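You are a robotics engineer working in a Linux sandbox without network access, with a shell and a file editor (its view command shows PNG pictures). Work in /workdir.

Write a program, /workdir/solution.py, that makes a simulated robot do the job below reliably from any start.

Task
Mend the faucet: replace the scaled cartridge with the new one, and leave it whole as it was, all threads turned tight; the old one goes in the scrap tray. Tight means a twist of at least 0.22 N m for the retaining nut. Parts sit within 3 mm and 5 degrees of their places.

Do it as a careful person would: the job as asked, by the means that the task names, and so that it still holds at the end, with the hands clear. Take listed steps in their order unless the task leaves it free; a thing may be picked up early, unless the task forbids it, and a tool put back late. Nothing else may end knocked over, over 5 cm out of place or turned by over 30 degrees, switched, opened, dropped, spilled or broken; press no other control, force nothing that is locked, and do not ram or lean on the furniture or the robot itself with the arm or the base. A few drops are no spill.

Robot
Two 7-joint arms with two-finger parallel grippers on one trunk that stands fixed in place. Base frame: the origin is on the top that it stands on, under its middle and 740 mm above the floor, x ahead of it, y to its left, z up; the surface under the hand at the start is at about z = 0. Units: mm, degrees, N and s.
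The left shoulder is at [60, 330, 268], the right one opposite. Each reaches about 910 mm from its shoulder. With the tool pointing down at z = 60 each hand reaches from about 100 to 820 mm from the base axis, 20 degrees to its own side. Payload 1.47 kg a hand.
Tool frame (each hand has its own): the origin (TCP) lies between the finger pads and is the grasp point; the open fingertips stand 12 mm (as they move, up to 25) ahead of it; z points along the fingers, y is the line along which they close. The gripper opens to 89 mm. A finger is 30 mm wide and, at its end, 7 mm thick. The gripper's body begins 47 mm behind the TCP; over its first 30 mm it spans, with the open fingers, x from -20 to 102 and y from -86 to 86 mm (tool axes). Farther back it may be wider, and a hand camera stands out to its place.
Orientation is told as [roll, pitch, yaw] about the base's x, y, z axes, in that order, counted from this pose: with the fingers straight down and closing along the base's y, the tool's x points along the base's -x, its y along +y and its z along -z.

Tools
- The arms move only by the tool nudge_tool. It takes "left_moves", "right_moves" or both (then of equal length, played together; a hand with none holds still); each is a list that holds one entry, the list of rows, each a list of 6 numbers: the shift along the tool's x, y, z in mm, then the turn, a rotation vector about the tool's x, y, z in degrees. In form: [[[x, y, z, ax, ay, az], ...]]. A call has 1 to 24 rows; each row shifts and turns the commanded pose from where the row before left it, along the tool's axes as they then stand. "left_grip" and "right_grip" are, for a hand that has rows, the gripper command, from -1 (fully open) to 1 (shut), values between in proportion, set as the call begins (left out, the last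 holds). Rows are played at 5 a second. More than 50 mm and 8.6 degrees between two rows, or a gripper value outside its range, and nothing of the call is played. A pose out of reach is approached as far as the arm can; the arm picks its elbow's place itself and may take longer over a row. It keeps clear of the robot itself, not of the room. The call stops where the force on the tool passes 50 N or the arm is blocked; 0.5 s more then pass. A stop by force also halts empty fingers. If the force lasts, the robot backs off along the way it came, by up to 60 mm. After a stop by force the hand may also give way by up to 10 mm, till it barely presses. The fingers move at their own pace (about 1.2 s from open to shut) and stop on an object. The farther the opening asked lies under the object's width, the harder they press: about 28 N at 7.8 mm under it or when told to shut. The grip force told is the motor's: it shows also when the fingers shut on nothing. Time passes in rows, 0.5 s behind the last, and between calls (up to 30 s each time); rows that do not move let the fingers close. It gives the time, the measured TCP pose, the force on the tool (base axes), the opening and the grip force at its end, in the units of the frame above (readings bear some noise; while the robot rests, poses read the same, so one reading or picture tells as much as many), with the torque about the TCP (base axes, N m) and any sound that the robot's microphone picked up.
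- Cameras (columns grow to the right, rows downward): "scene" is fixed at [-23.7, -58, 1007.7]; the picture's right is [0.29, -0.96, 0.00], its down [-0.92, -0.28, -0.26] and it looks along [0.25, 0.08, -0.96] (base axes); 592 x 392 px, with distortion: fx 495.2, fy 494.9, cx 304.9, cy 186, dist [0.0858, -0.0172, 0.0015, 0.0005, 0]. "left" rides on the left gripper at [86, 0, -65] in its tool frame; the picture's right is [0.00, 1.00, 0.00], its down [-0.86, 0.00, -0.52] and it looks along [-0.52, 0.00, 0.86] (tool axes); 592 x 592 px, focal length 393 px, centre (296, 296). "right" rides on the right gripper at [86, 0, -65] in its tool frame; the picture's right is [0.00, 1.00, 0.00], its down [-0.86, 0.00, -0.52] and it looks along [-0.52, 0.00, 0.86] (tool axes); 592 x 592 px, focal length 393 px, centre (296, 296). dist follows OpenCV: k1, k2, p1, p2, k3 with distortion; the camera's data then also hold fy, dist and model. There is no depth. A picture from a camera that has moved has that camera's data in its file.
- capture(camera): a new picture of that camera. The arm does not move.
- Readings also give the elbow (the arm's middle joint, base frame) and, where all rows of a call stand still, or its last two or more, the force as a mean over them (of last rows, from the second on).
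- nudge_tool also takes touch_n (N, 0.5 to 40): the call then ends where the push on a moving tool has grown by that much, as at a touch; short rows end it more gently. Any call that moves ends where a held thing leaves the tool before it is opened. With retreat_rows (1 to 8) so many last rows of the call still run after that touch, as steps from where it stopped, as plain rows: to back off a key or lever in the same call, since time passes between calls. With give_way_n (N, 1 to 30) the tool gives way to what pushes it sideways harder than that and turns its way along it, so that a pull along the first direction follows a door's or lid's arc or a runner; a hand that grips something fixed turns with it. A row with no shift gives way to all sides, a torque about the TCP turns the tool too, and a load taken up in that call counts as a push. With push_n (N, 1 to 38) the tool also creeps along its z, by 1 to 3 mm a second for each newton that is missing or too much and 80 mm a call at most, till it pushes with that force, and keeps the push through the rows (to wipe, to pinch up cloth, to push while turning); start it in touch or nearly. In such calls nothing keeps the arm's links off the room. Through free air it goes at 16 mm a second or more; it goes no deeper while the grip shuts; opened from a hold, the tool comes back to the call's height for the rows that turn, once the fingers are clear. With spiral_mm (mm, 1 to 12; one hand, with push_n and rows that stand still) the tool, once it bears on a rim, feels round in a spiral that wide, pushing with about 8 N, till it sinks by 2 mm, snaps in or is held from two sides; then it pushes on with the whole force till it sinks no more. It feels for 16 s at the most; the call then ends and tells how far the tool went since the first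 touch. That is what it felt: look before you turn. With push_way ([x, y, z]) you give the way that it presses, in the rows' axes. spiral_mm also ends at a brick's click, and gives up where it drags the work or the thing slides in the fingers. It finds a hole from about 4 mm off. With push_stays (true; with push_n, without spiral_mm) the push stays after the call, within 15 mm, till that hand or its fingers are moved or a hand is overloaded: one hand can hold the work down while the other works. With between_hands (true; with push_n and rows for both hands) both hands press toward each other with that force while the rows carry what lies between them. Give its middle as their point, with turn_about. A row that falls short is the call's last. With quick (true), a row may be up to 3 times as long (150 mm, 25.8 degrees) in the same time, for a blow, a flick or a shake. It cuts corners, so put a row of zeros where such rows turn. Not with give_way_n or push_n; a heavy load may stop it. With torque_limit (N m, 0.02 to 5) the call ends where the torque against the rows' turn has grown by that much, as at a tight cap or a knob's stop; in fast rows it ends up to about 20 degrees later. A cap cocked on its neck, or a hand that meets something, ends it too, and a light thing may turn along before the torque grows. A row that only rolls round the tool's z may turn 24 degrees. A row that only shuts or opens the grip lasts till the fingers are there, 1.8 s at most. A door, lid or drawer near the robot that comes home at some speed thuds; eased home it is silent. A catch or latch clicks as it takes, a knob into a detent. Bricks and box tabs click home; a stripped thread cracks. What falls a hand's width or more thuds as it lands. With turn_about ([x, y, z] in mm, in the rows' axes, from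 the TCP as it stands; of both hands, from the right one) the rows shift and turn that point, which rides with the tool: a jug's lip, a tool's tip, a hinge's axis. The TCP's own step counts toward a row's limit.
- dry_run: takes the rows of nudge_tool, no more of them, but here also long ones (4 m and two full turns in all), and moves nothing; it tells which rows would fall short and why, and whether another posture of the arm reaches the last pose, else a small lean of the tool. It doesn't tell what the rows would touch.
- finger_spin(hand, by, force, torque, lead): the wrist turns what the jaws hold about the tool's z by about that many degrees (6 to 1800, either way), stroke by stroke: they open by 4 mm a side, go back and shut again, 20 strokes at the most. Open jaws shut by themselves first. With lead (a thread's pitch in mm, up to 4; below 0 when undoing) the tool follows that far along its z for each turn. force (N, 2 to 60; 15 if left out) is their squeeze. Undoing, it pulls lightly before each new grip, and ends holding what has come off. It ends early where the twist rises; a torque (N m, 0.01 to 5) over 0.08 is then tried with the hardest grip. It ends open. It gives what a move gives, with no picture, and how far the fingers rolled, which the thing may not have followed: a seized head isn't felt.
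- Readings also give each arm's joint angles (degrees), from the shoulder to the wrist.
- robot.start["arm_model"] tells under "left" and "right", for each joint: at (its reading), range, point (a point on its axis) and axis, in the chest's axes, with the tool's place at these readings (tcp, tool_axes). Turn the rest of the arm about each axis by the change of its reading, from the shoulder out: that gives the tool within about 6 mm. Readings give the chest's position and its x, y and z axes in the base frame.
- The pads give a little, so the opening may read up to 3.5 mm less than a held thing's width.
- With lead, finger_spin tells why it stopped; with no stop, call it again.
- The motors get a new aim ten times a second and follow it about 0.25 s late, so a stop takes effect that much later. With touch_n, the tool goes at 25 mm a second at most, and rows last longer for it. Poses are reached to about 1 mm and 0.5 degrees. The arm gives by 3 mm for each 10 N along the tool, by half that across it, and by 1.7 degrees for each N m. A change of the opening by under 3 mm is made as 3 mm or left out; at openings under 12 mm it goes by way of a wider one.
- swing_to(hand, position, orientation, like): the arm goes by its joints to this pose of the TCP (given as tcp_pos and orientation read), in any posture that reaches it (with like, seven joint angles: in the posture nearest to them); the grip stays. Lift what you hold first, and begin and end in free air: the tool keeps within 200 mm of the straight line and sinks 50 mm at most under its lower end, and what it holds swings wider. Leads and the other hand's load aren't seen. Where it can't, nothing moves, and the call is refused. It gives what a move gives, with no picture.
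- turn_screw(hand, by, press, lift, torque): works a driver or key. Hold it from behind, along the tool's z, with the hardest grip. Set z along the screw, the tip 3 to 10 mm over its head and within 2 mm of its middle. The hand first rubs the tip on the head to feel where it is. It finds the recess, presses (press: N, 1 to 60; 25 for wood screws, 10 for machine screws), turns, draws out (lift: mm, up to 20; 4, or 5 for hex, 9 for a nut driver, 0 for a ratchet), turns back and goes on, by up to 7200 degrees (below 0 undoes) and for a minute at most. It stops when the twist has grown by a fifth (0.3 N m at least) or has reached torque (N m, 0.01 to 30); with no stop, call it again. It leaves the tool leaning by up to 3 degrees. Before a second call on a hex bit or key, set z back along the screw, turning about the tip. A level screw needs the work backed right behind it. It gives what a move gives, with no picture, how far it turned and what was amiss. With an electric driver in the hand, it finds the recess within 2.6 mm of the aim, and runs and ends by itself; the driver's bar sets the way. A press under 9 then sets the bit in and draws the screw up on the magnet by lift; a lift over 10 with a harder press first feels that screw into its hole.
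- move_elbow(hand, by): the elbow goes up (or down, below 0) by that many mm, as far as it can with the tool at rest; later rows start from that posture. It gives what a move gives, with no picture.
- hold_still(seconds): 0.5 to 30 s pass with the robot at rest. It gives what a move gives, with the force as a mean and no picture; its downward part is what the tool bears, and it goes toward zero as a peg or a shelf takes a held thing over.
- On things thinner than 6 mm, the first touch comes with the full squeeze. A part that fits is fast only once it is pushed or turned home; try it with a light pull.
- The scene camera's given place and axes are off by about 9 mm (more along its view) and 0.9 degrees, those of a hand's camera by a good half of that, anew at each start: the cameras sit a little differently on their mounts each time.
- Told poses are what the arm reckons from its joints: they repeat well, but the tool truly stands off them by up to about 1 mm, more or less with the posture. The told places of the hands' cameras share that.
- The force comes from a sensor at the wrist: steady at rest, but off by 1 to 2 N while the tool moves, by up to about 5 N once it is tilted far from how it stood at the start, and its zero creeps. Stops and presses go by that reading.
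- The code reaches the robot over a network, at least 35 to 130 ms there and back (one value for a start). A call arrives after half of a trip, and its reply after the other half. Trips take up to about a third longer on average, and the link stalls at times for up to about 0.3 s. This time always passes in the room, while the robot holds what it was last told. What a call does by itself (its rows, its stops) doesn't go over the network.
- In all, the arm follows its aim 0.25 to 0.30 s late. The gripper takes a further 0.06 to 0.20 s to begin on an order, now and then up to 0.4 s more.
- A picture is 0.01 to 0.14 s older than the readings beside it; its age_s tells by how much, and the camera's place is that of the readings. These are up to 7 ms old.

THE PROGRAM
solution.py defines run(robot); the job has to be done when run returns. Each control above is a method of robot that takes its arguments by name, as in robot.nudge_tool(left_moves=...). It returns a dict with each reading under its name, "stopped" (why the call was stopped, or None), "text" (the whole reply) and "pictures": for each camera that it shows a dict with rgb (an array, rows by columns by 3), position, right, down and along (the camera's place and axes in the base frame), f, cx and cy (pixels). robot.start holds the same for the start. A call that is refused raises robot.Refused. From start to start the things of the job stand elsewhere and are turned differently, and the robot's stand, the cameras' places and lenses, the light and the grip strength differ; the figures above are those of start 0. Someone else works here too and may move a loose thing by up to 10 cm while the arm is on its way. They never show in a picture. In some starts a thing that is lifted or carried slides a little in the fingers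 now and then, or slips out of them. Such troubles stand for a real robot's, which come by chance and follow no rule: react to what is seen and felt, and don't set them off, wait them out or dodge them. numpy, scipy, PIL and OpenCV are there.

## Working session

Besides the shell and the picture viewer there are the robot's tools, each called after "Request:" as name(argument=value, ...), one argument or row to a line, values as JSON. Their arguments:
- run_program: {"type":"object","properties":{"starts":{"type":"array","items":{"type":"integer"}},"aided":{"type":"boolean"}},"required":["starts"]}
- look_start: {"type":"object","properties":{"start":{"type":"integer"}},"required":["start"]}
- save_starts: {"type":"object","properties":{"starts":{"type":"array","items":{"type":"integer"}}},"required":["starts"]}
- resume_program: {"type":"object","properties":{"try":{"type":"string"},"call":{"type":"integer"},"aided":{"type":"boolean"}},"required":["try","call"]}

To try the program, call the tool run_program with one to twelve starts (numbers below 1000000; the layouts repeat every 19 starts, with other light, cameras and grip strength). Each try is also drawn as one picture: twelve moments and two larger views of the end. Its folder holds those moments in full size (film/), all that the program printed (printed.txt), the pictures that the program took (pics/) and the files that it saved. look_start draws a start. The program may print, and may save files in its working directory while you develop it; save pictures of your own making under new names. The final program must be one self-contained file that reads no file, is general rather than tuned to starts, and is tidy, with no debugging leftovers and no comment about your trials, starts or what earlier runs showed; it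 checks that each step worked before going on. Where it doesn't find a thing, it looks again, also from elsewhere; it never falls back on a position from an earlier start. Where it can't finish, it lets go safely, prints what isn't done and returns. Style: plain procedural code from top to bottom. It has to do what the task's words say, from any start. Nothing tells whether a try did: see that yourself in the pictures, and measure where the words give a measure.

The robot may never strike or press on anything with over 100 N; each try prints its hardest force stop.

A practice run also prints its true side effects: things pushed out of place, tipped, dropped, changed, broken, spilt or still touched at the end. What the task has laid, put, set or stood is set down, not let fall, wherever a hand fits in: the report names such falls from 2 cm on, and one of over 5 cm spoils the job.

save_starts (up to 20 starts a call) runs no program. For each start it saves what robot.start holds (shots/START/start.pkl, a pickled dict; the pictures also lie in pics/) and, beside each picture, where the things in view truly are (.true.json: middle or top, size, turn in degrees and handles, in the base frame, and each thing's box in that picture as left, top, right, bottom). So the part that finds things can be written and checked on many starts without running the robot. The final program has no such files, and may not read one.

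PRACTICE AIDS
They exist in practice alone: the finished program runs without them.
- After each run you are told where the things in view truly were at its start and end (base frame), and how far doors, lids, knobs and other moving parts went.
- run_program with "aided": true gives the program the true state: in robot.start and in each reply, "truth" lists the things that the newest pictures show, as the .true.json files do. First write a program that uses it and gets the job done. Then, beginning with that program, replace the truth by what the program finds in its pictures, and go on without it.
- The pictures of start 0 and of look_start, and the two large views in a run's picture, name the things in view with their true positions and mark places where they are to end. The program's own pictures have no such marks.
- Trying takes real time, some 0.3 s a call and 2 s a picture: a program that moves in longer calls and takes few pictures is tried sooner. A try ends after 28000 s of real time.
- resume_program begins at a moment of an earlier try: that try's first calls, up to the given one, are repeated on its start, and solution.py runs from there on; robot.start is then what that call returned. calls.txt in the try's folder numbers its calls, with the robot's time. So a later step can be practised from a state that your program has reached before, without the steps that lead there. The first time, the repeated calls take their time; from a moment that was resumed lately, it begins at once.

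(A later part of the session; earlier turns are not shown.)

View /workdir/dev/m0.png

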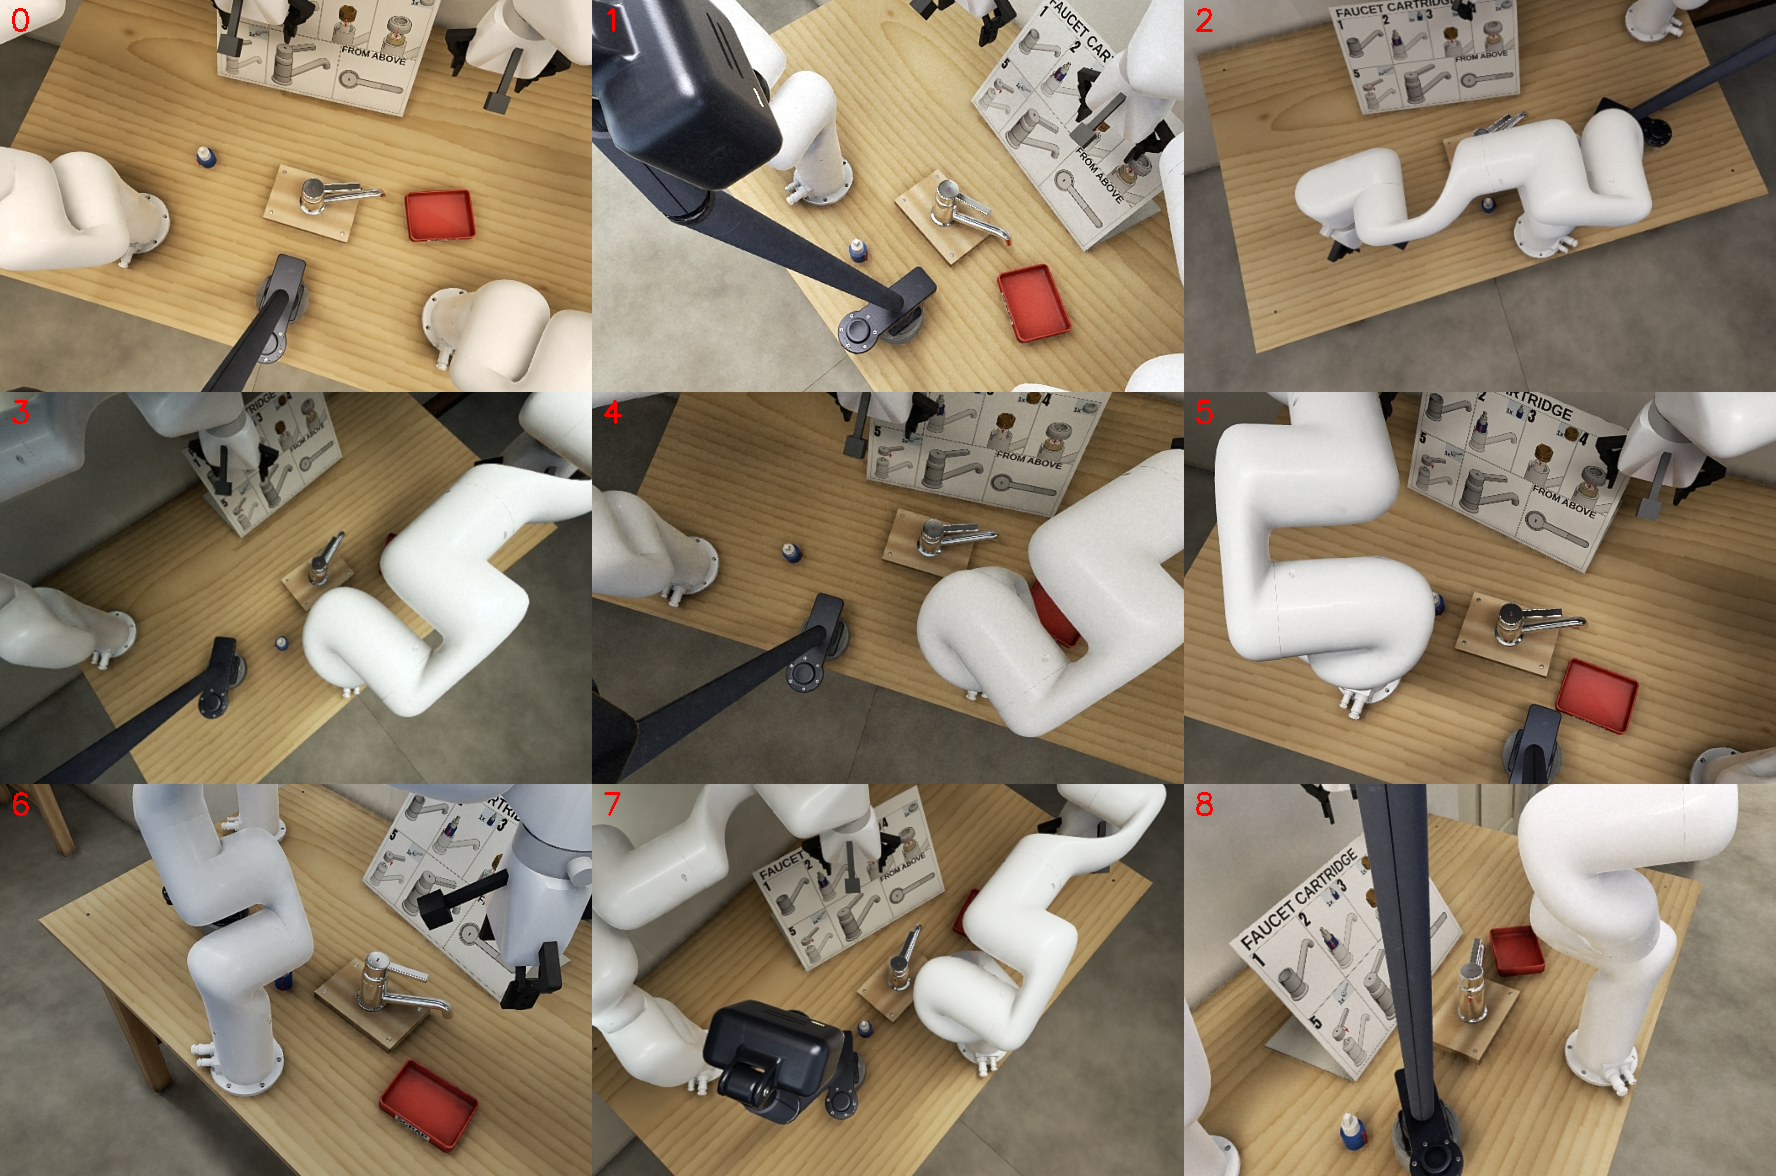

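View /workdir/dev/m1.png

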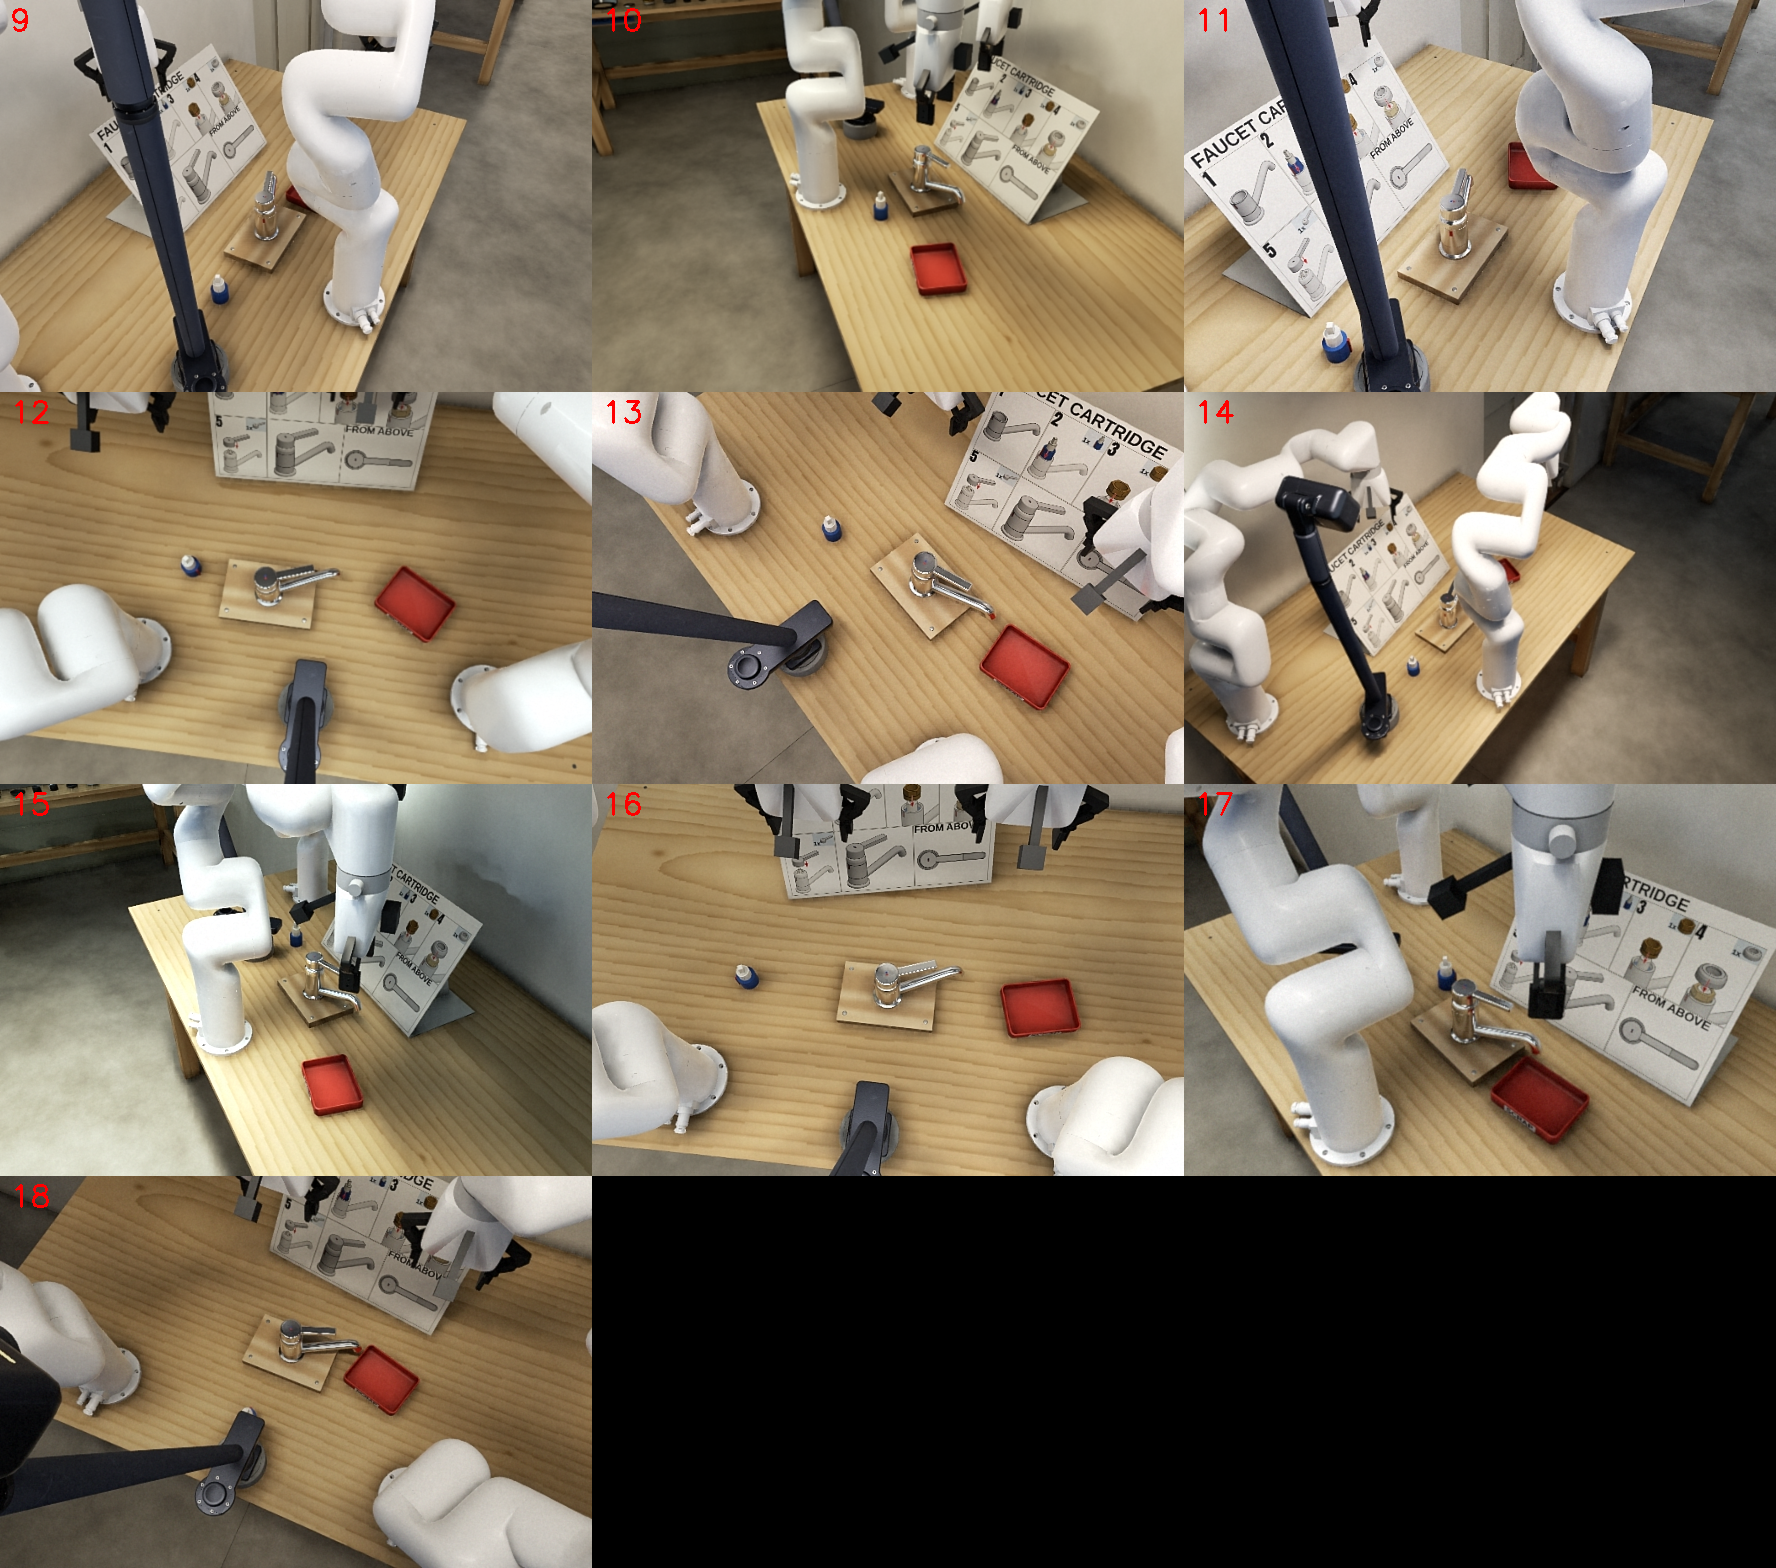

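```bash
cd /workdir; python3 - <<'E'
import cv2, numpy as np, pickle, json
for s in range(19):
    d=pickle.load(open(f'shots/{s}/start.pkl','rb'))
    t={o['name']:o for o in json.load(open(f'shots/{s}/pics/000_scene.true.json'))['things']}
    for c in ('left','right'):
        for o in json.load(open(f'shots/{s}/pics/000_{c}.true.json'))['things']: t.setdefault(o['name'],o)
    print(s,'L',d['left_tcp_pos'],d['left_orientation'],d['left_joint angles'],'\n   R',d['right_tcp_pos'],d['right_orientation'],d['right_joint angles'])
    print('   scene',d['pictures']['scene']['position'],d['pictures']['scene']['f'],'hand f',d['pictures']['left']['f'],d['pictures']['right']['f'], d['pictures']['left'].get('dist'), d['chest position'])
    print('   ',{k:(v.get('centre',v.get('top'))[:2],v['yaw']) for k,v in t.items() if k!='faucet scrap' and k!='faucet lever'})
ims=[]
for s in range(19):
    for c in ('left','right'):
        i=cv2.resize(cv2.imread(f'shots/{s}/pics/000_{c}.png'),(240,240),interpolation=cv2.INTER_AREA); cv2.putText(i,f'{s}{c[0]}',(5,20),0,.7,(0,0,255),2); ims.append(i)
while len(ims)%8: ims.append(np.zeros_like(ims[0]))
cv2.imwrite('dev/m2.png',np.vstack([np.hstack(ims[i:i+8]) for i in range(0,len(ims),8)]))
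E
```

```text
0 L [366.1, 138.5, 355.2] [0.0, 0.0, -0.1] [53.3, -23.7, -16.6, 118.1, -6.7, 84.8, -141.4] 
   R [409.1, -216.0, 315.1] [0.0, -0.1, 0.0] [78.5, -34.9, -45.6, 123.0, -24.4, 83.6, -138.6]
   scene [ -23.7  -58.  1007.7] 495.2 hand f 393.0 393.0 None [-0.0, 0.1, 267.8]
    {'cartridge': ([229.0, 243.0], -45.0), 'dome cover': ([203.0, 0.0], -70.0), 'leaflet': ([531.0, 85.0], -87.0), 'scrap tray': ([253.0, -255.0], -70.0)}
1 L [322.1, 222.8, 387.8] [0.0, 0.0, 0.0] [65.6, -42.4, -25.6, 121.6, -17.1, 97.5, -136.2] 
   R [389.4, -41.7, 310.4] [0.0, 0.0, 0.0] [37.1, -8.1, 3.8, 112.2, 0.5, 75.9, -139.3]
   scene [-144.5 -205.5 1022.3] 539.0 hand f 393.0 393.0 None [-0.1, -0.1, 268.0]
    {'cartridge': ([18.0, 143.0], 105.0), 'dome cover': ([203.0, 100.0], -70.0), 'leaflet': ([501.0, 62.0], -100.0), 'scrap tray': ([216.0, -139.0], -115.0)}
2 L [362.7, 528.0, 319.0] [-0.1, -0.1, 0.0] [-45.1, -23.3, 9.6, 124.5, 4.0, 78.5, 143.0] 
   R [391.0, 17.9, 365.0] [0.0, 0.1, -0.1] [41.0, 0.9, 5.5, 93.3, -0.1, 85.8, -133.5]
   scene [  68.   574.4 1334.9] 540.4 hand f 393.0 393.0 None [-0.0, 0.2, 268.0]
    {'cartridge': ([202.0, 329.0], 22.0), 'dome cover': ([285.0, 210.0], -115.0), 'leaflet': ([499.0, 65.0], -144.0)}
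3 L [390.0, -28.8, 353.9] [0.0, 0.0, -0.2] [38.9, 2.0, 8.7, 93.9, -0.4, 84.1, -132.5] 
   R [370.1, -543.0, 399.7] [-0.1, 0.1, 0.2] [-56.1, -19.1, 17.0, 107.0, 5.3, 91.3, 140.0]
   scene [ -19.6 -224.7 1008.3] 363.4 hand f 393.0 393.0 None [-0.0, 0.1, 268.1]
    {'cartridge': ([83.0, -133.0], -65.0), 'dome cover': ([285.0, -210.0], -25.0), 'leaflet': ([605.0, -35.0], -41.0), 'scrap tray': ([372.0, -443.0], -9.0)}
4 L [319.8, -29.9, 367.4] [0.0, 0.0, 0.1] [45.7, -6.4, 7.9, 101.0, 0.8, 85.3, -126.4] 
   R [362.9, -511.6, 360.0] [0.0, 0.0, 0.0] [-58.5, -26.0, 20.9, 118.3, 9.0, 86.3, 139.8]
   scene [ -51.9 -185.8 1053.9] 502.2 hand f 393.0 393.0 None [0.2, -0.1, 267.9]
    {'cartridge': ([147.0, 125.0], 109.0), 'dome cover': ([253.0, -150.0], -70.0), 'leaflet': ([472.0, -172.0], -86.0), 'scrap tray': ([191.0, -440.0], -106.0)}
5 L [406.7, 424.8, 313.0] [0.0, 0.0, -0.1] [-63.1, -30.9, 37.2, 125.0, 18.3, 81.0, 146.9] 
   R [389.2, -42.8, 324.5] [0.0, 0.0, 0.0] [36.6, -8.3, 4.2, 110.1, 0.6, 78.2, -139.4]
   scene [-87.6  53.7 996.7] 540.4 hand f 393.0 393.0 None [0.1, 0.0, 268.1]
    {'cartridge': ([213.0, 253.0], 46.0), 'dome cover': ([203.0, 100.0], -70.0), 'leaflet': ([505.0, 179.0], -101.0), 'scrap tray': ([138.0, -85.0], -93.0)}
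6 L [319.3, -27.1, 400.9] [0.0, 0.0, 0.0] [45.1, -5.6, 8.3, 94.7, 0.8, 90.9, -126.7] 
   R [374.6, -428.9, 376.0] [0.0, 0.0, 0.0] [-56.6, -32.6, 27.1, 118.3, 14.2, 91.3, 147.0]
   scene [ 148.7 -814.4  830.9] 540.4 hand f 393.0 393.0 None [0.1, 0.2, 268.1]
    {'cartridge': ([121.0, -156.0], 85.0), 'dome cover': ([285.0, -210.0], -25.0), 'leaflet': ([492.0, 16.0], -57.0), 'scrap tray': ([355.0, -416.0], -39.0)}
7 L [313.6, -62.8, 397.3] [0.1, 0.0, -0.1] [55.3, -0.4, 1.9, 89.5, 0.0, 91.0, -122.9] 
   R [328.4, -479.1, 388.6] [0.0, 0.0, 0.0] [-56.2, -33.8, 17.9, 119.1, 9.9, 93.3, 139.4]
   scene [-231.5 -113.  1260. ] 540.4 hand f 393.0 393.0 None [-0.1, 0.1, 267.9]
    {'cartridge': ([96.0, -53.0], 73.0), 'dome cover': ([214.0, -139.0], -25.0), 'leaflet': ([443.0, -47.0], -61.0), 'scrap tray': ([377.0, -358.0], -30.0)}
8 L [462.4, -20.3, 321.6] [0.0, 0.0, 0.0] [31.7, 11.1, 10.7, 88.1, -2.1, 81.0, -137.5] 
   R [352.1, -394.3, 338.2] [0.0, 0.1, 0.0] [-52.1, -40.9, 26.6, 129.4, 17.1, 88.5, 148.2]
   scene [-373.9   25.8  756.4] 496.9 hand f 393.0 393.0 None [0.1, 0.0, 267.9]
    {'cartridge': ([42.0, 103.0], 54.0), 'dome cover': ([214.0, -139.0], -25.0), 'leaflet': ([363.0, 20.0], -42.0), 'scrap tray': ([353.0, -282.0], -10.0)}
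9 L [391.4, -4.7, 381.8] [0.0, 0.0, 0.1] [40.9, -0.4, 4.4, 92.1, 0.0, 88.3, -134.7] 
   R [362.8, -528.3, 357.8] [0.0, 0.0, 0.1] [-60.8, -24.3, 21.3, 117.4, 8.6, 85.5, 138.1]
   scene [-516.    -3.1  949.9] 540.4 hand f 393.0 393.0 None [0.0, 0.1, 268.2]
    {'cartridge': ([160.0, -72.0], 158.0), 'dome cover': ([285.0, -210.0], -25.0), 'leaflet': ([540.0, -91.0], -48.0), 'scrap tray': ([387.0, -368.0], -51.0)}
10 L [387.6, -56.0, 321.8] [-0.1, 0.0, 0.1] [47.2, 5.3, 2.6, 95.2, -0.2, 79.4, -130.1] 
   R [388.7, -427.0, 370.6] [-0.1, 0.0, 0.1] [-55.7, -30.3, 28.2, 117.6, 13.7, 89.6, 148.9]
   scene [  687.3 -1262.9   824.5] 540.4 hand f 393.0 393.0 None [-0.0, -0.1, 267.9]
    {'cartridge': ([235.0, -342.0], -104.0), 'dome cover': ([285.0, -210.0], -25.0), 'leaflet': ([454.0, -28.0], -37.0), 'scrap tray': ([425.0, -464.0], -58.0)}
11 L [462.7, -6.4, 307.2] [0.0, 0.0, 0.0] [29.8, 9.2, 11.1, 93.0, -1.8, 78.0, -138.8] 
   R [408.0, -434.5, 336.5] [0.0, 0.0, 0.0] [-55.7, -26.9, 30.3, 120.8, 13.2, 83.1, 150.2]
   scene [-394.6  -21.5  701.6] 519.2 hand f 393.0 393.0 None [0.0, 0.1, 268.2]
    {'cartridge': ([79.0, 70.0], 79.0), 'dome cover': ([214.0, -139.0], -25.0), 'leaflet': ([367.0, 31.0], -44.0), 'scrap tray': ([397.0, -349.0], -18.0)}
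12 L [349.0, 303.9, 353.0] [0.1, 0.0, -0.1] [55.8, -45.9, -31.2, 127.1, -22.0, 94.1, -148.7] 
   R [462.2, -24.9, 314.0] [0.0, 0.0, -0.1] [28.3, 5.1, 9.4, 96.8, -0.8, 78.2, -142.1]
   scene [-28.3  10.4 980.4] 500.8 hand f 393.0 393.0 None [0.1, -0.0, 268.2]
    {'cartridge': ([234.0, 259.0], 58.0), 'dome cover': ([203.0, 100.0], -70.0), 'leaflet': ([552.0, 48.0], -86.0), 'scrap tray': ([222.0, -186.0], -121.0)}
13 L [382.5, 82.1, 305.1] [0.0, 0.1, 0.0] [42.1, -14.0, -4.0, 118.8, -1.0, 75.2, -141.6] 
   R [372.5, -275.0, 345.8] [0.1, -0.1, 0.1] [72.4, -46.7, -39.5, 124.5, -27.7, 94.1, -139.4]
   scene [  18.  -280.6  983.2] 540.4 hand f 393.0 393.0 None [-0.1, -0.0, 268.0]
    {'cartridge': ([186.0, 151.0], -98.0), 'dome cover': ([253.0, -50.0], -70.0), 'leaflet': ([544.0, -121.0], -75.0), 'scrap tray': ([290.0, -281.0], -76.0)}
14 L [461.0, -31.9, 318.1] [0.0, 0.1, 0.0] [29.4, 12.7, 14.7, 86.7, -3.1, 81.0, -135.8] 
   R [444.7, -492.2, 378.9] [0.0, 0.1, 0.1] [-61.2, -13.4, 32.9, 103.7, 7.2, 87.7, 150.6]
   scene [-762.8 -164.  1306.7] 540.4 hand f 393.0 393.0 None [0.1, -0.1, 268.0]
    {'cartridge': ([134.0, -95.0], 156.0), 'dome cover': ([285.0, -210.0], -25.0), 'leaflet': ([423.0, -35.0], -38.0), 'scrap tray': ([466.0, -390.0], -68.0)}
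15 L [314.8, -59.9, 412.9] [0.0, -0.1, 0.0] [54.8, 0.0, 2.1, 86.5, -0.1, 93.5, -123.2] 
   R [380.0, -444.8, 362.4] [0.0, 0.1, 0.1] [-58.3, -30.9, 27.8, 119.5, 13.8, 88.5, 145.6]
   scene [  521.8 -1124.5   882.6] 540.4 hand f 393.0 393.0 None [0.0, -0.2, 268.0]
    {'cartridge': ([95.0, 72.0], -107.0), 'dome cover': ([214.0, -139.0], -25.0), 'leaflet': ([379.0, 9.0], -45.0), 'scrap tray': ([333.0, -399.0], -58.0)}
16 L [373.8, 116.4, 359.7] [0.0, 0.0, 0.0] [57.9, -20.1, -19.1, 114.3, -6.5, 84.9, -139.5] 
   R [357.2, -160.3, 411.2] [-0.1, -0.1, 0.0] [64.0, -26.9, -24.0, 109.6, -10.8, 95.2, -138.6]
   scene [-62.4 -54.  980.1] 540.4 hand f 393.0 393.0 None [0.1, -0.1, 268.1]
    {'cartridge': ([256.0, 271.0], -66.0), 'dome cover': ([253.0, 0.0], -70.0), 'leaflet': ([577.0, 42.0], -78.0), 'scrap tray': ([261.0, -284.0], -77.0)}
17 L [316.8, -47.9, 368.1] [0.0, 0.0, 0.1] [47.1, -3.8, 8.3, 98.1, 0.5, 85.6, -124.6] 
   R [328.4, -384.5, 392.6] [-0.1, 0.0, 0.1] [-50.9, -42.8, 22.8, 121.9, 15.3, 98.2, 148.4]
   scene [ 311.3 -786.2  743.2] 540.4 hand f 393.0 393.0 None [0.0, -0.1, 268.1]
    {'cartridge': ([162.0, -2.0], -174.0), 'dome cover': ([214.0, -139.0], -25.0), 'leaflet': ([471.0, -52.0], -37.0), 'scrap tray': ([344.0, -264.0], -37.0)}
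18 L [317.8, 39.8, 408.1] [0.0, 0.1, -0.1] [37.0, -15.6, 9.2, 103.2, 2.5, 92.3, -134.1] 
   R [322.0, -223.6, 382.0] [0.0, 0.0, 0.0] [62.5, -41.9, -24.2, 122.9, -16.0, 96.2, -137.8]
   scene [-127.6 -169.6 1001.7] 503.8 hand f 393.0 393.0 None [0.0, -0.0, 268.0]
    {'cartridge': ([85.0, 23.0], -175.0), 'dome cover': ([253.0, 0.0], -70.0), 'scrap tray': ([267.0, -197.0], -106.0), 'leaflet': ([537.0, -70.0], -99.0)}
```

View /workdir/dev/m2.png

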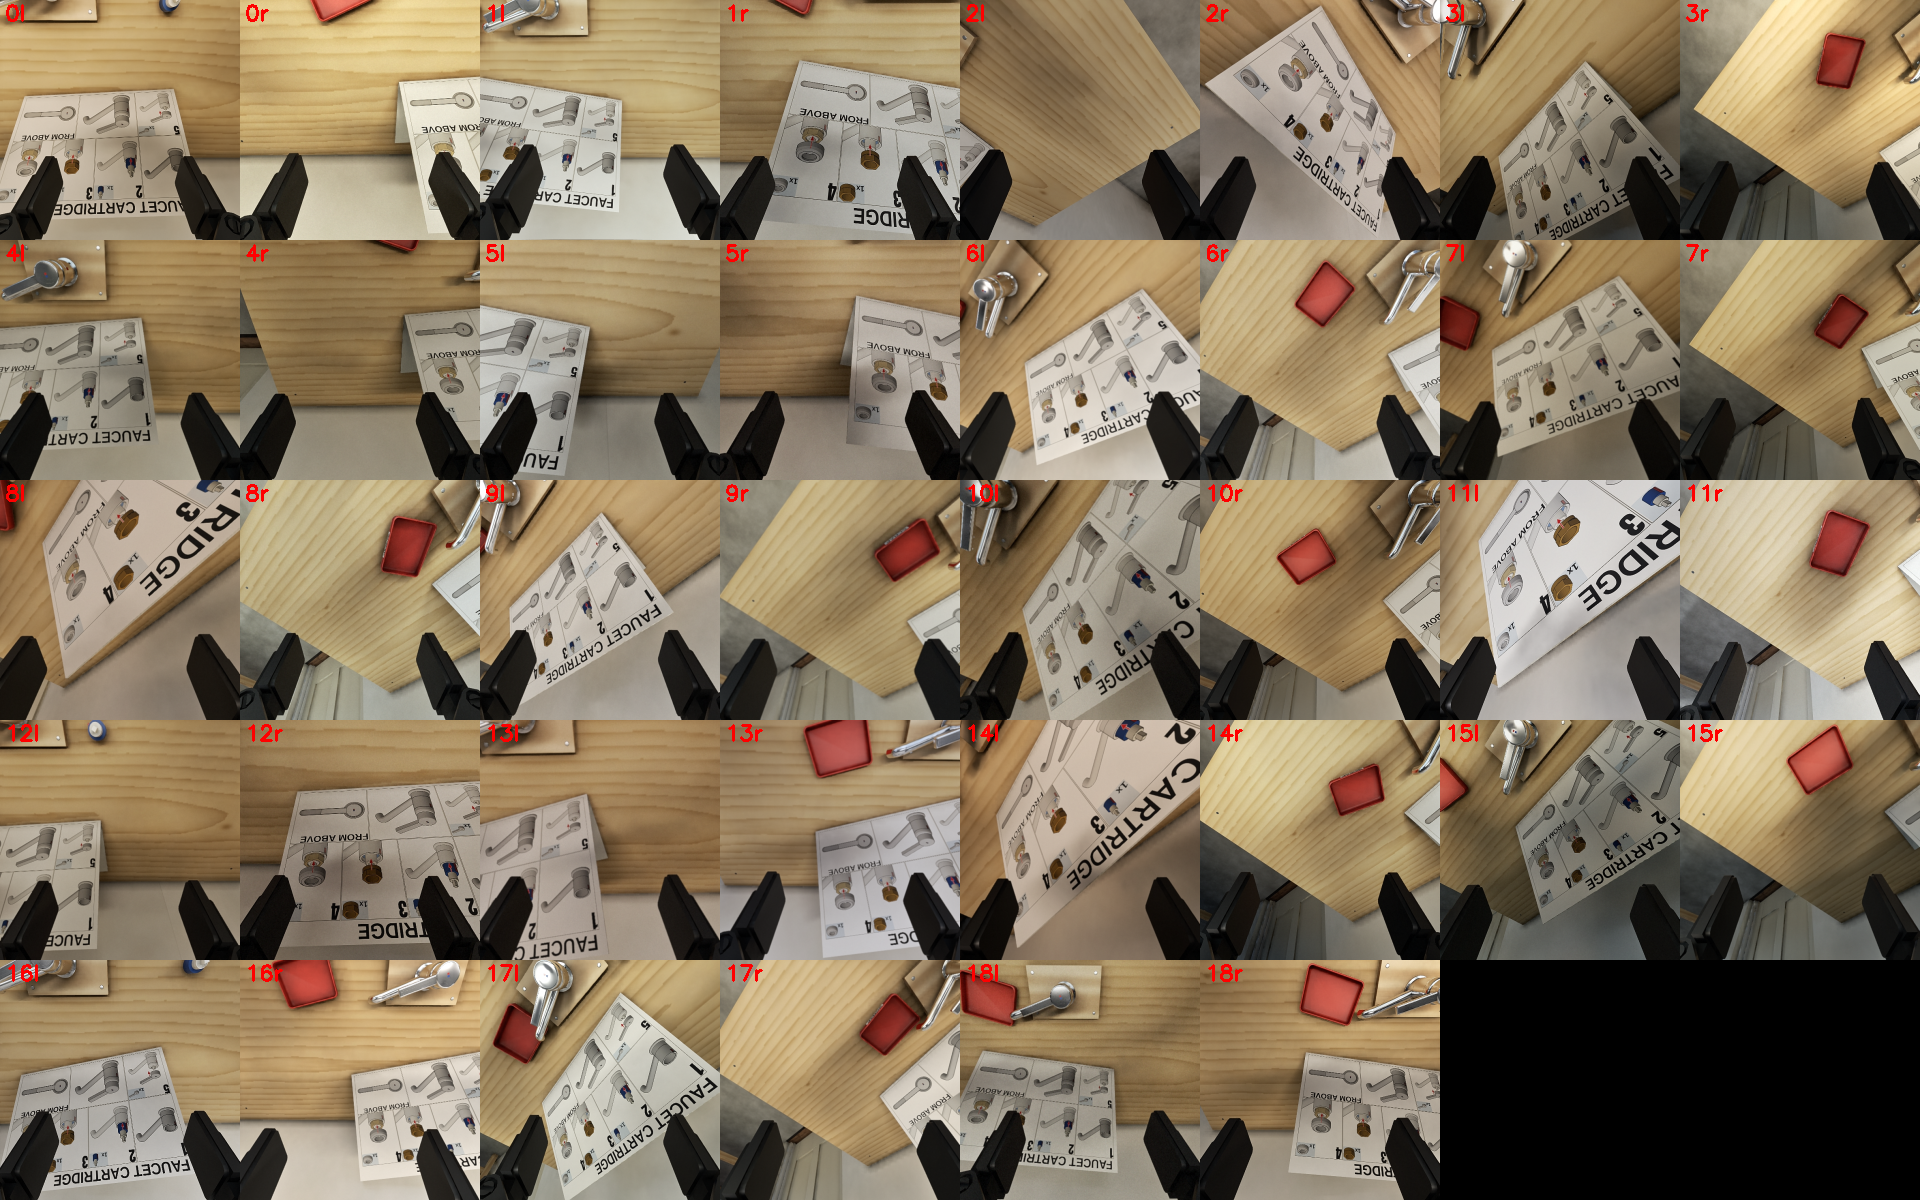

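```bash
cd /workdir; cat > dev/lib0.py <<'E'
import numpy as np, cv2, pickle, time
from scipy.spatial.transform import Rotation as Rot

DOWN = np.diag([-1.0, 1.0, -1.0])
S = {}

def axes_of(rpy):
    return Rot.from_euler('xyz', rpy, degrees=True).as_matrix() @ DOWN
def rpy_of(R):
    return Rot.from_matrix(R @ DOWN).as_euler('xyz', degrees=True)
def down(yaw, tilt=0.0):
    # tilt>0: fingers lean toward the tool's -x... (about tool y)
    return axes_of([0, 0, yaw]) @ Rot.from_euler('y', tilt, degrees=True).as_matrix()
def pose(h):
    r = S['r']
    return np.array(r[h + '_tcp_pos'], float), axes_of(r[h + '_orientation'])
def note(r, tag=''):
    S['r'] = r
    return r
def show(h, tag=''):
    r = S['r']
    print(tag, 't', r['time'], 'p', r[h+'_tcp_pos'], 'o', r[h+'_orientation'], 'F', r[h+'_force'], 'T', r[h+'_ft_torque'], 'w', r[h+'_grip_width'], r[h+'_finger_force'], 'q', r[h+'_joint angles'], 'stop', r['stopped'], flush=True)
def rows_to(p0, R0, p1, R1, step=40.0, turn=8.0):
    rv = Rot.from_matrix(R0.T @ R1).as_rotvec()
    n = int(max(1, np.ceil(np.linalg.norm(p1 - p0) / step), np.ceil(np.degrees(np.linalg.norm(rv)) / turn)))
    rows = []
    for i in range(n):
        R = R0 @ Rot.from_rotvec(rv * i / n).as_matrix()
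        rows.append([float(v) for v in np.r_[R.T @ (p1 - p0) / n, np.degrees(rv) / n]])
    return rows
def nudge(robot, h, rows, grip=None, **kw):
    a = {h + '_moves': [rows]}
    if grip is not None: a[h + '_grip'] = grip
    return note(robot.nudge_tool(**a, **kw))
def move(robot, h, p, R=None, step=40.0, turn=8.0, grip=None, **kw):
    p0, R0 = pose(h)
    rows = rows_to(p0, R0, np.array(p, float), R0 if R is None else R, step, turn)
    for i in range(0, len(rows), 24):
        r = nudge(robot, h, rows[i:i + 24], grip, **kw)
        if r['stopped']: break
    return r
def view_pose(target, yaw, tilt, dist):
    R = down(yaw, tilt)
    along = R @ np.array([-0.5165, 0, 0.8562])
    cam = np.array(target, float) - dist * along
    return cam - R @ np.array([86, 0, -65.0]), R
def snap(robot, cam, name):
    r = robot.capture(camera=cam)
    pic = r['pictures'][cam]
    pickle.dump(dict(pic=pic, r={k: v for k, v in S['r'].items() if k != 'pictures'}, truth=r.get('truth')), open(f'{name}.pkl', 'wb'))
    cv2.imwrite(f'{name}.png', pic['rgb'][:, :, ::-1])
    return r
E
cat > dev/e1.py <<'E'
def run(robot):
    import os
    print(os.getcwd(), os.listdir('.'), [m for m in dir(robot) if not m.startswith('_')])
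    note(robot.start)
    print(robot.start.get('truth'))
    h='left'
    F=np.array([203,0,70.])
    p,R=view_pose(F,0,0,330)
    print(p)
    r=move(robot,h,p,R); print(r['text']); print(r.keys(), r['pictures'].keys())
    r=snap(robot,h,'a0'); print(r['text'], r.keys())
    for k,(yaw,tilt,d) in enumerate([(0,31,250),(-60,0,240),(-90,0,240),(-90,-25,200),(-120,-35,200)]):
        p,R=view_pose(F,yaw,tilt,d)
        p0,R0=pose(h)
        r=robot.dry_run(left_moves=[rows_to(p0,R0,p,R,1000,1000)]); print(p, r['text'])
        if p[2]<165: print('low'); 
        move(robot,h,p,R); show(h)
        snap(robot,h,f'a{k+1}')
        snap(robot,'scene',f's{k+1}')
E
python3 - <<'E'
import sys; sys.path.insert(0,'/workdir/dev')
from lib0 import *
F=np.array([203,0,70.])
for v in [(0,0,330),(0,31,250),(-60,0,240),(-90,0,240),(-90,-25,200),(-120,-35,200)]:
    p,R=view_pose(F,*v); print(v,p.round(),R[:,2].round(2),(R@np.array([-0.5165, 0, 0.8562])).round(2))
E
```

```text
(0, 0, 330) [119.   0. 288.] [ 0.  0. -1.] [ 0.52  0.   -0.86]
(0, 31, 250) [243.   0. 220.] [-0.52  0.   -0.86] [ 0.  0. -1.]
(-60, 0, 240) [184.  33. 210.] [ 0.  0. -1.] [ 0.26 -0.45 -0.86]
(-90, 0, 240) [203.  38. 210.] [ 0.  0. -1.] [ 0.   -0.52 -0.86]
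(-90, -25, 200) [203.  61. 159.] [ 0.   -0.42 -0.91] [ 0.   -0.83 -0.56]
(-120, -35, 200) [241.  65. 147.] [-0.29 -0.5  -0.82] [-0.46 -0.79 -0.41]
```

```bash
cd /workdir; cat > dev/e1.py <<'E'
def run(robot):
    import os
    print(os.getcwd(), os.listdir('.'), [m for m in dir(robot) if not m.startswith('_')])
    note(robot.start)
    h='left'
    F=np.array([203,0,70.])
    C=np.array([229,243,37.])
    p0,R0=pose(h)
    p,R=view_pose(F,0,0,330)
    r=robot.dry_run(left_moves=[rows_to(p0,R0,p,R,40,1000)]); print(r)
    r=move(robot,h,[330,100,350]); print(r['text']); print(r.keys(), r['pictures'].keys())
    for k,(T,yaw,tilt,d) in enumerate([([480,85,130],0,-10,330),(F,0,31,250),(F,-60,0,240),(F,-90,0,240),(F,-90,-25,200),(F,-120,-35,200),(F,-120,0,260),(C,-120,0,260),(C,-120,0,180),(C,-60,0,180),(C,0,0,180),(C,0,31,180)]):
        p,R=view_pose(T,yaw,tilt,d)
        p0,R0=pose(h)
        r=robot.dry_run(left_moves=[rows_to(p0,R0,p,R,1000,1000)]); print(p, r['text'])
        move(robot,h,p,R); show(h)
        r=snap(robot,h,f'a{k}')
        if k==0: print(r['text'], r.keys())
    snap(robot,'scene','s')
    p0,R0=pose(h)
    move(robot,h,p0+[0,0,150],down(0))
E
cat dev/lib0.py dev/e1.py > solution.py
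```

```text
(no output)
```

Request:
run_program(
  starts=[0],
  aided=true,
)

```text
start 0: the program ran to its end; ended at 23 s after 40 calls; force stops 0; side effects: none; picture: runs/002_start0/film.png
truly, at the start (base frame, mm): cartridge middle [229.0, 243.0, 37.0], turned -45.0 degrees; dome cover middle [203.0, 0.0, 97.0], turned -70.0 degrees; faucet lever middle [214.0, -32.0, 119.0], turned -70.0 degrees; faucet scrap top [253.0, -255.0, 4.0], turned -70.0 degrees; leaflet middle [531.0, 85.0, 133.0], turned -87.0 degrees; scrap tray middle [253.0, -255.0, 13.0], turned -70.0 degrees
truly, at the end (base frame, mm): cartridge middle [229.0, 243.0, 37.0], turned -45.0 degrees; dome cover middle [203.0, 0.0, 97.0], turned -70.0 degrees; faucet lever middle [214.0, -32.0, 119.0], turned -70.0 degrees; faucet scrap top [253.0, -255.0, 4.0], turned -70.0 degrees; scrap tray middle [253.0, -255.0, 13.0], turned -70.0 degrees; leaflet middle [531.0, 85.0, 133.0], turned -87.0 degrees
171.4] stop None
[203.     37.96  210.488] every row is in reach
 t 8.1 p [203.3, 37.7, 209.6] o [-0.1, -0.1, -90.1] F [0.1, 0.1, 0.1] T [-0.01, 0.01, 0.0] w 88.8 0.1 q [122.8, -45.0, -50.0, 143.8, -34.5, 72.2, -175.7] stop None
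[203.          60.57808884 158.97484337] every row is in reach
 t 9.6 p [202.4, 60.3, 159.8] o [0.0, -25.2, -90.0] F [0.0, 0.0, 0.1] T [0.02, 0.0, 0.01] w 88.8 0.1 q [106.0, -74.8, -61.5, 168.6, -62.3, 55.4, -172.9] stop None
[240.55404548  65.0455148  147.10384084] left hand would fall short: row 1 (row 1: joint 2, 7 at its end (1 is at the shoulder); short by 29.0 mm and 23.0 degrees; another posture of the arm reaches the last pose)
 t 10.8 p [213.6, 61.6, 156.2] o [-0.5, -27.7, -97.8] F [0.0, -0.1, 0.3] T [0.04, 0.0, 0.01] w 88.8 0.2 q [120.1, -115.9, -70.9, 164.6, -80.9, 92.3, -175.3] stop None
[227.145       41.82036675 227.612     ] every row is in reach
 t 12.5 p [226.0, 41.2, 228.9] o [-0.2, -0.2, -120.2] F [0.1, -0.4, -0.3] T [0.03, -0.01, 0.0] w 88.8 0.0 q [168.0, -101.8, -48.4, 133.5, -67.5, 127.5, -175.4] stop None
[253.145      284.82036675 194.612     ] left hand would fall short: row 1 (row 1: joint 2, 7 at its end (1 is at the shoulder); short by 146.0 mm and 0.0 degrees; another posture of the arm reaches the last pose)
 t 14.1 p [236.8, 145.8, 214.8] o [0.1, 0.4, -120.1] F [0.0, -0.3, 0.0] T [0.04, 0.0, 0.0] w 88.8 0.0 q [157.9, -115.8, -38.9, 145.2, -60.2, 139.6, -175.7] stop None
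[232.485      249.03619706 126.116     ] left hand would fall short: row 1 (row 1: joint 2, 7 at its end (1 is at the shoulder); short by 134.0 mm and 0.0 degrees; another posture of the arm reaches the last pose)
 t 15.0 p [236.0, 147.5, 213.7] o [0.1, 0.4, -119.7] F [0.0, -0.2, 0.1] T [0.03, 0.0, 0.0] w 88.8 0.1 q [157.5, -116.0, -39.0, 145.5, -60.0, 139.6, -175.2] stop None
[225.515      249.03619706 126.116     ] every row is in reach
 t 17.3 p [225.9, 249.7, 126.8] o [0.2, 0.5, -60.0] F [-0.1, -0.1, 0.2] T [0.01, -0.01, 0.0] w 88.8 0.1 q [98.8, -115.4, -57.5, 169.2, -62.5, 121.3, -151.8] stop None
[222.03  243.    126.116] every row is in reach
 t 19.6 p [221.8, 242.4, 126.2] o [-0.1, -0.1, -0.2] F [0.1, 0.1, 0.1] T [-0.01, 0.01, 0.0] w 88.8 0.1 q [83.8, -94.1, -54.3, 172.2, -55.1, 98.5, -102.8] stop None
[268.923677   243.         116.97713655] every row is in reach
 t 21.1 p [268.8, 243.7, 116.4] o [0.1, 31.0, 0.2] F [0.0, 0.1, 0.1] T [-0.01, -0.03, 0.01] w 88.8 0.0 q [102.2, -82.4, -78.1, 144.0, -46.9, 102.2, -109.3] stop None
```

```bash
cd /workdir; ls runs/002_start0 runs/002_start0/*/ | head -120; head -c 5000 runs/002_start0/printed.txt; cat runs/002_start0/calls.txt | head -20
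```

```text
runs/002_start0:
a0.pkl
a0.png
a1.pkl
a1.png
a10.pkl
a10.png
a11.pkl
a11.png
a2.pkl
a2.png
a3.pkl
a3.png
a4.pkl
a4.png
a5.pkl
a5.png
a6.pkl
a6.png
a7.pkl
a7.png
a8.pkl
a8.png
a9.pkl
a9.png
calls.txt
film
film.png
pics
printed.txt
s.pkl
s.png
solution.py

runs/002_start0/film/:
00_0s.png
01_0s.png
02_7s.png
03_7s.png
04_13s.png
05_13s.png
06_20s.png
07_20s.png
08_21s.png
09_21s.png
10_23s.png
11_23s.png

runs/002_start0/pics/:
000_left.json
000_left.png
000_right.json
000_right.png
000_scene.json
000_scene.png
005_left.json
005_left.png
008_left.json
008_left.png
012_left.json
012_left.png
015_left.json
015_left.png
018_left.json
018_left.png
021_left.json
021_left.png
025_left.json
025_left.png
028_left.json
028_left.png
031_left.json
031_left.png
034_left.json
034_left.png
038_left.json
038_left.png
041_left.json
041_left.png
042_scene.json
042_scene.png
/workdir/runs/002_start0 ['.link', 'solution.py', 'printed.txt', 'pics'] ['Refused', 'start']
{'stopped': None, 'text': 'every row is in reach', 'every row is in reach': '', 'truth': [{'name': 'cartridge', 'centre': [229.0, 243.0, 37.0], 'size': [38.0, 35.0, 74.0], 'yaw': -45.0, 'tilt': 0, 'foot_top_z': [0.0, 74.0]}, {'name': 'dome cover', 'centre': [203.0, 0.0, 97.0], 'size': [45.0, 45.0, 18.0], 'yaw': -70.0, 'tilt': 0, 'foot_top_z': [88.0, 106.0]}, {'name': 'faucet lever', 'centre': [214.0, -32.0, 119.0], 'size': [109.0, 42.0, 24.0], 'yaw': -70.0, 'tilt': 0, 'foot_top_z': [107.0, 131.0]}, {'name': 'faucet scrap', 'top': [253.0, -255.0, 4.0], 'size': [124.0, 94.0], 'yaw': -70.0}, {'name': 'leaflet', 'centre': [531.0, 85.0, 133.0], 'size': [420.0, 193.0, 265.0], 'yaw': -87.0, 'tilt': 0, 'foot_top_z': [0.0, 265.0]}, {'name': 'scrap tray', 'centre': [253.0, -255.0, 13.0], 'size': [130.0, 100.0, 25.0], 'yaw':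 -70.0, 'tilt': 0, 'foot_top_z': [0.0, 25.0]}], 'pictures': {}}
time: 1.1
left_tcp_pos: [329.2, 100.6, 349.5]
left_orientation: [0.1, -0.1, 0.0]
left_force: [0.1, 0.1, 0.1]
left_ft_torque: [-0.01, 0.02, 0.0]
left_grip_width: 88.8
left_finger_force: 0.2
left_joint angles: [55.3, -24.6, -11.5, 120.2, -4.9, 84.0, -134.7]
left_elbow: [26.0, 398.0, 555.7]
right_tcp_pos: [409.1, -216.0, 315.1]
right_orientation: [0.0, -0.1, 0.0]
right_force: [-0.1, 0.1, 0.0]
right_ft_torque: [-0.02, -0.01, 0.0]
right_grip_width: 88.8
right_finger_force: 0.1
right_joint angles: [78.5, -35.0, -45.6, 123.0, -24.4, 83.6, -138.6]
right_elbow: [68.9, -473.0, 529.0]
left joints allow a turn about the tool's z of: [110.0, -360.0]
chest position: [-0.0, 0.1, 267.8]
chest axes: [[1.0, 0.0, 0.0], [0.0, 1.0, 0.0], [0.0, 0.0, 1.0]]
dict_keys(['stopped', 'text', 'time', 'left_tcp_pos', 'left_orientation', 'left_force', 'left_ft_torque', 'left_grip_width', 'left_finger_force', 'left_joint angles', 'left_elbow', 'right_tcp_pos', 'right_orientation', 'right_force', 'right_ft_torque', 'right_grip_width', 'right_finger_force', 'right_joint angles', 'right_elbow', "left joints allow a turn about the tool's z of", 'chest position', 'chest axes', 'truth', 'pictures']) dict_keys([])
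[359.06144284  85.         329.57726707] every row is in reach
 t 2.1 p [359.6, 84.3, 330.8] o [-0.3, -9.8, 0.1] F [0.0, -0.1, 0.4] T [0.02, 0.01, 0.0] w 88.8 0.1 q [54.3, -24.3, -9.1, 125.3, -11.1, 71.9, -131.4] stop None
taken dict_keys(['stopped', 'text', 'taken', 'truth', 'pictures'])
[242.80108522   0.         219.97180315] every row is in reach
 t 4.0 p [243.2, 0.8, 218.8] o [0.2, 30.8, -0.1] F [0.1, 0.2, -0.1] T [-0.02, 0.02, 0.02] w 88.8 0.2 q [59.5, -1.2, -12.2, 120.7, 21.9, 83.1, -139.7] stop None
[184.02        32.87432433 210.488     ] every row is in reach
 t 6.6 p [183.7, 33.1, 210.5] o [-0.1, 0.1, -60.0] F [0.1, -0.2, 0.2] T [0.03, 0.02, 0.0] w 88.8 0.0 q [70.4, -28.3, -2.8, 146.4, -1.4, 61.9, -171.4] stop None
[203.     37.96  210.488] every row is in reach
 t 8.1 p [203.3, 37.7, 209.6] o [-0.1, -0.1, -90.1] F [0.1, 0.1, 0.1] T [-0.01, 0.01, 0.0] w 88.8 0.1 q [122.8, -45.0, -50.0, 143.8, -34.5, 72.2, -175.7] stop None
[203.          60.57808884 158.97484337] every row is in reach
 t 9.6 p [202.4, 60.3, 159.8] o [0.0, -25.2, -90.0] F [0.0, 0.0, 0.1] T [0.02, 0.0, 0.01] w 88.8 0.1 q [106.0, -74.8, -61.5, 168.6, -62.3, 55.4, -172.9] stop None
[240.55404548  65.0455148  147.10384084] left hand would fall short: row 1 (row 1: joint 2, 7 at its end (1 is at the shoulder); short by 29.0 mm and 23.0 degrees; another posture of the arm reaches the last pose)
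 t 10.8 p [213.6, 61.6, 156.2] o [-0.5, -27.7, -97.8] F [0.0, -0.1, 0.3] T [0.04, 0.0, 0.01] w 88.8 0.2 q [120.1, -115.9, -70.9, 164.6, -80.9, 92.3, -175.3] stop None
[227.145       41.82036675 227.612     ] every row is in reach
 t 12.5 p [226.0, 41.2, 228.9] o [-0.2, -0.2, -120.2] F [0.1, -0.4, -0.3] T [0.03, -0.01, 0.0] w 88.8 0.0 q [168.0, -101.8, -48.4, 133.5, -67.5, 127.5, -175.4] stop None
[253.145      284.82036675 194.612     ] left hand would fall short: row 1 (row 1: joint 2, 7 at its end (1 is at the shoulder); short by 146.0 mm and 0.0 degrees; another posture of the arm reaches the last pose)
 t 14.1 p [236.8, 145.8, 214.8] o [0.1, 0.4, -120.1] F [0.0, -0.3, 0.0] T [0.04, 0.0, 0.0] w 88.8 0.0 q [157.9, -115.8, -38.9, 145.2, -60.2, 139.6, -175.7] stop None
[232.485      249.03619706 126.116     ] left hand would fall short: row 1 (row 1: joint 2, 7 at its end (1 is at the shoulder); short by 134.0 mm and 0.0 degrees; another posture of the arm reaches the last pose)
 t 15.0 p [236.0, 147.5, 213.7] o [0.1, 0.4, -119.7] F [0.0, -0.2, 0.1] T [0.03, 0.0, 0.0] w 88.8 0.1 q [157.5, -116.0, -39.0, 145.5, -60.0, 139.6, -175.2] stop None
[225.515      249.03619706 126.116     ] every row is in reach
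 t 17.3 p [225.9, 249.7, 126.8] o [0.2, 0.5, -60.0] F [-0.1, -0.1, 0.2] T [0.01, -0.01, 0.0] w 88.8 0.1 q [98.8, -115.4, -57.5, 169.2, -62.5, 121.3, -151.8] stop None
[222.03  243.    126.116] every row is in rea1 0.1 s dry_run
2 1.1 s nudge_tool
3 1.1 s dry_run
4 2.1 s nudge_tool
5 2.1 s capture
6 2.2 s dry_run
7 4.0 s nudge_tool
8 4.1 s capture
9 4.2 s dry_run
10 6.6 s nudge_tool
11 6.6 s capture
12 6.7 s dry_run
13 8.1 s nudge_tool
14 8.1 s capture
15 8.2 s dry_run
16 9.6 s nudge_tool
17 9.6 s capture
18 9.7 s dry_run
19 10.8 s nudge_tool
20 10.9 s capture
```

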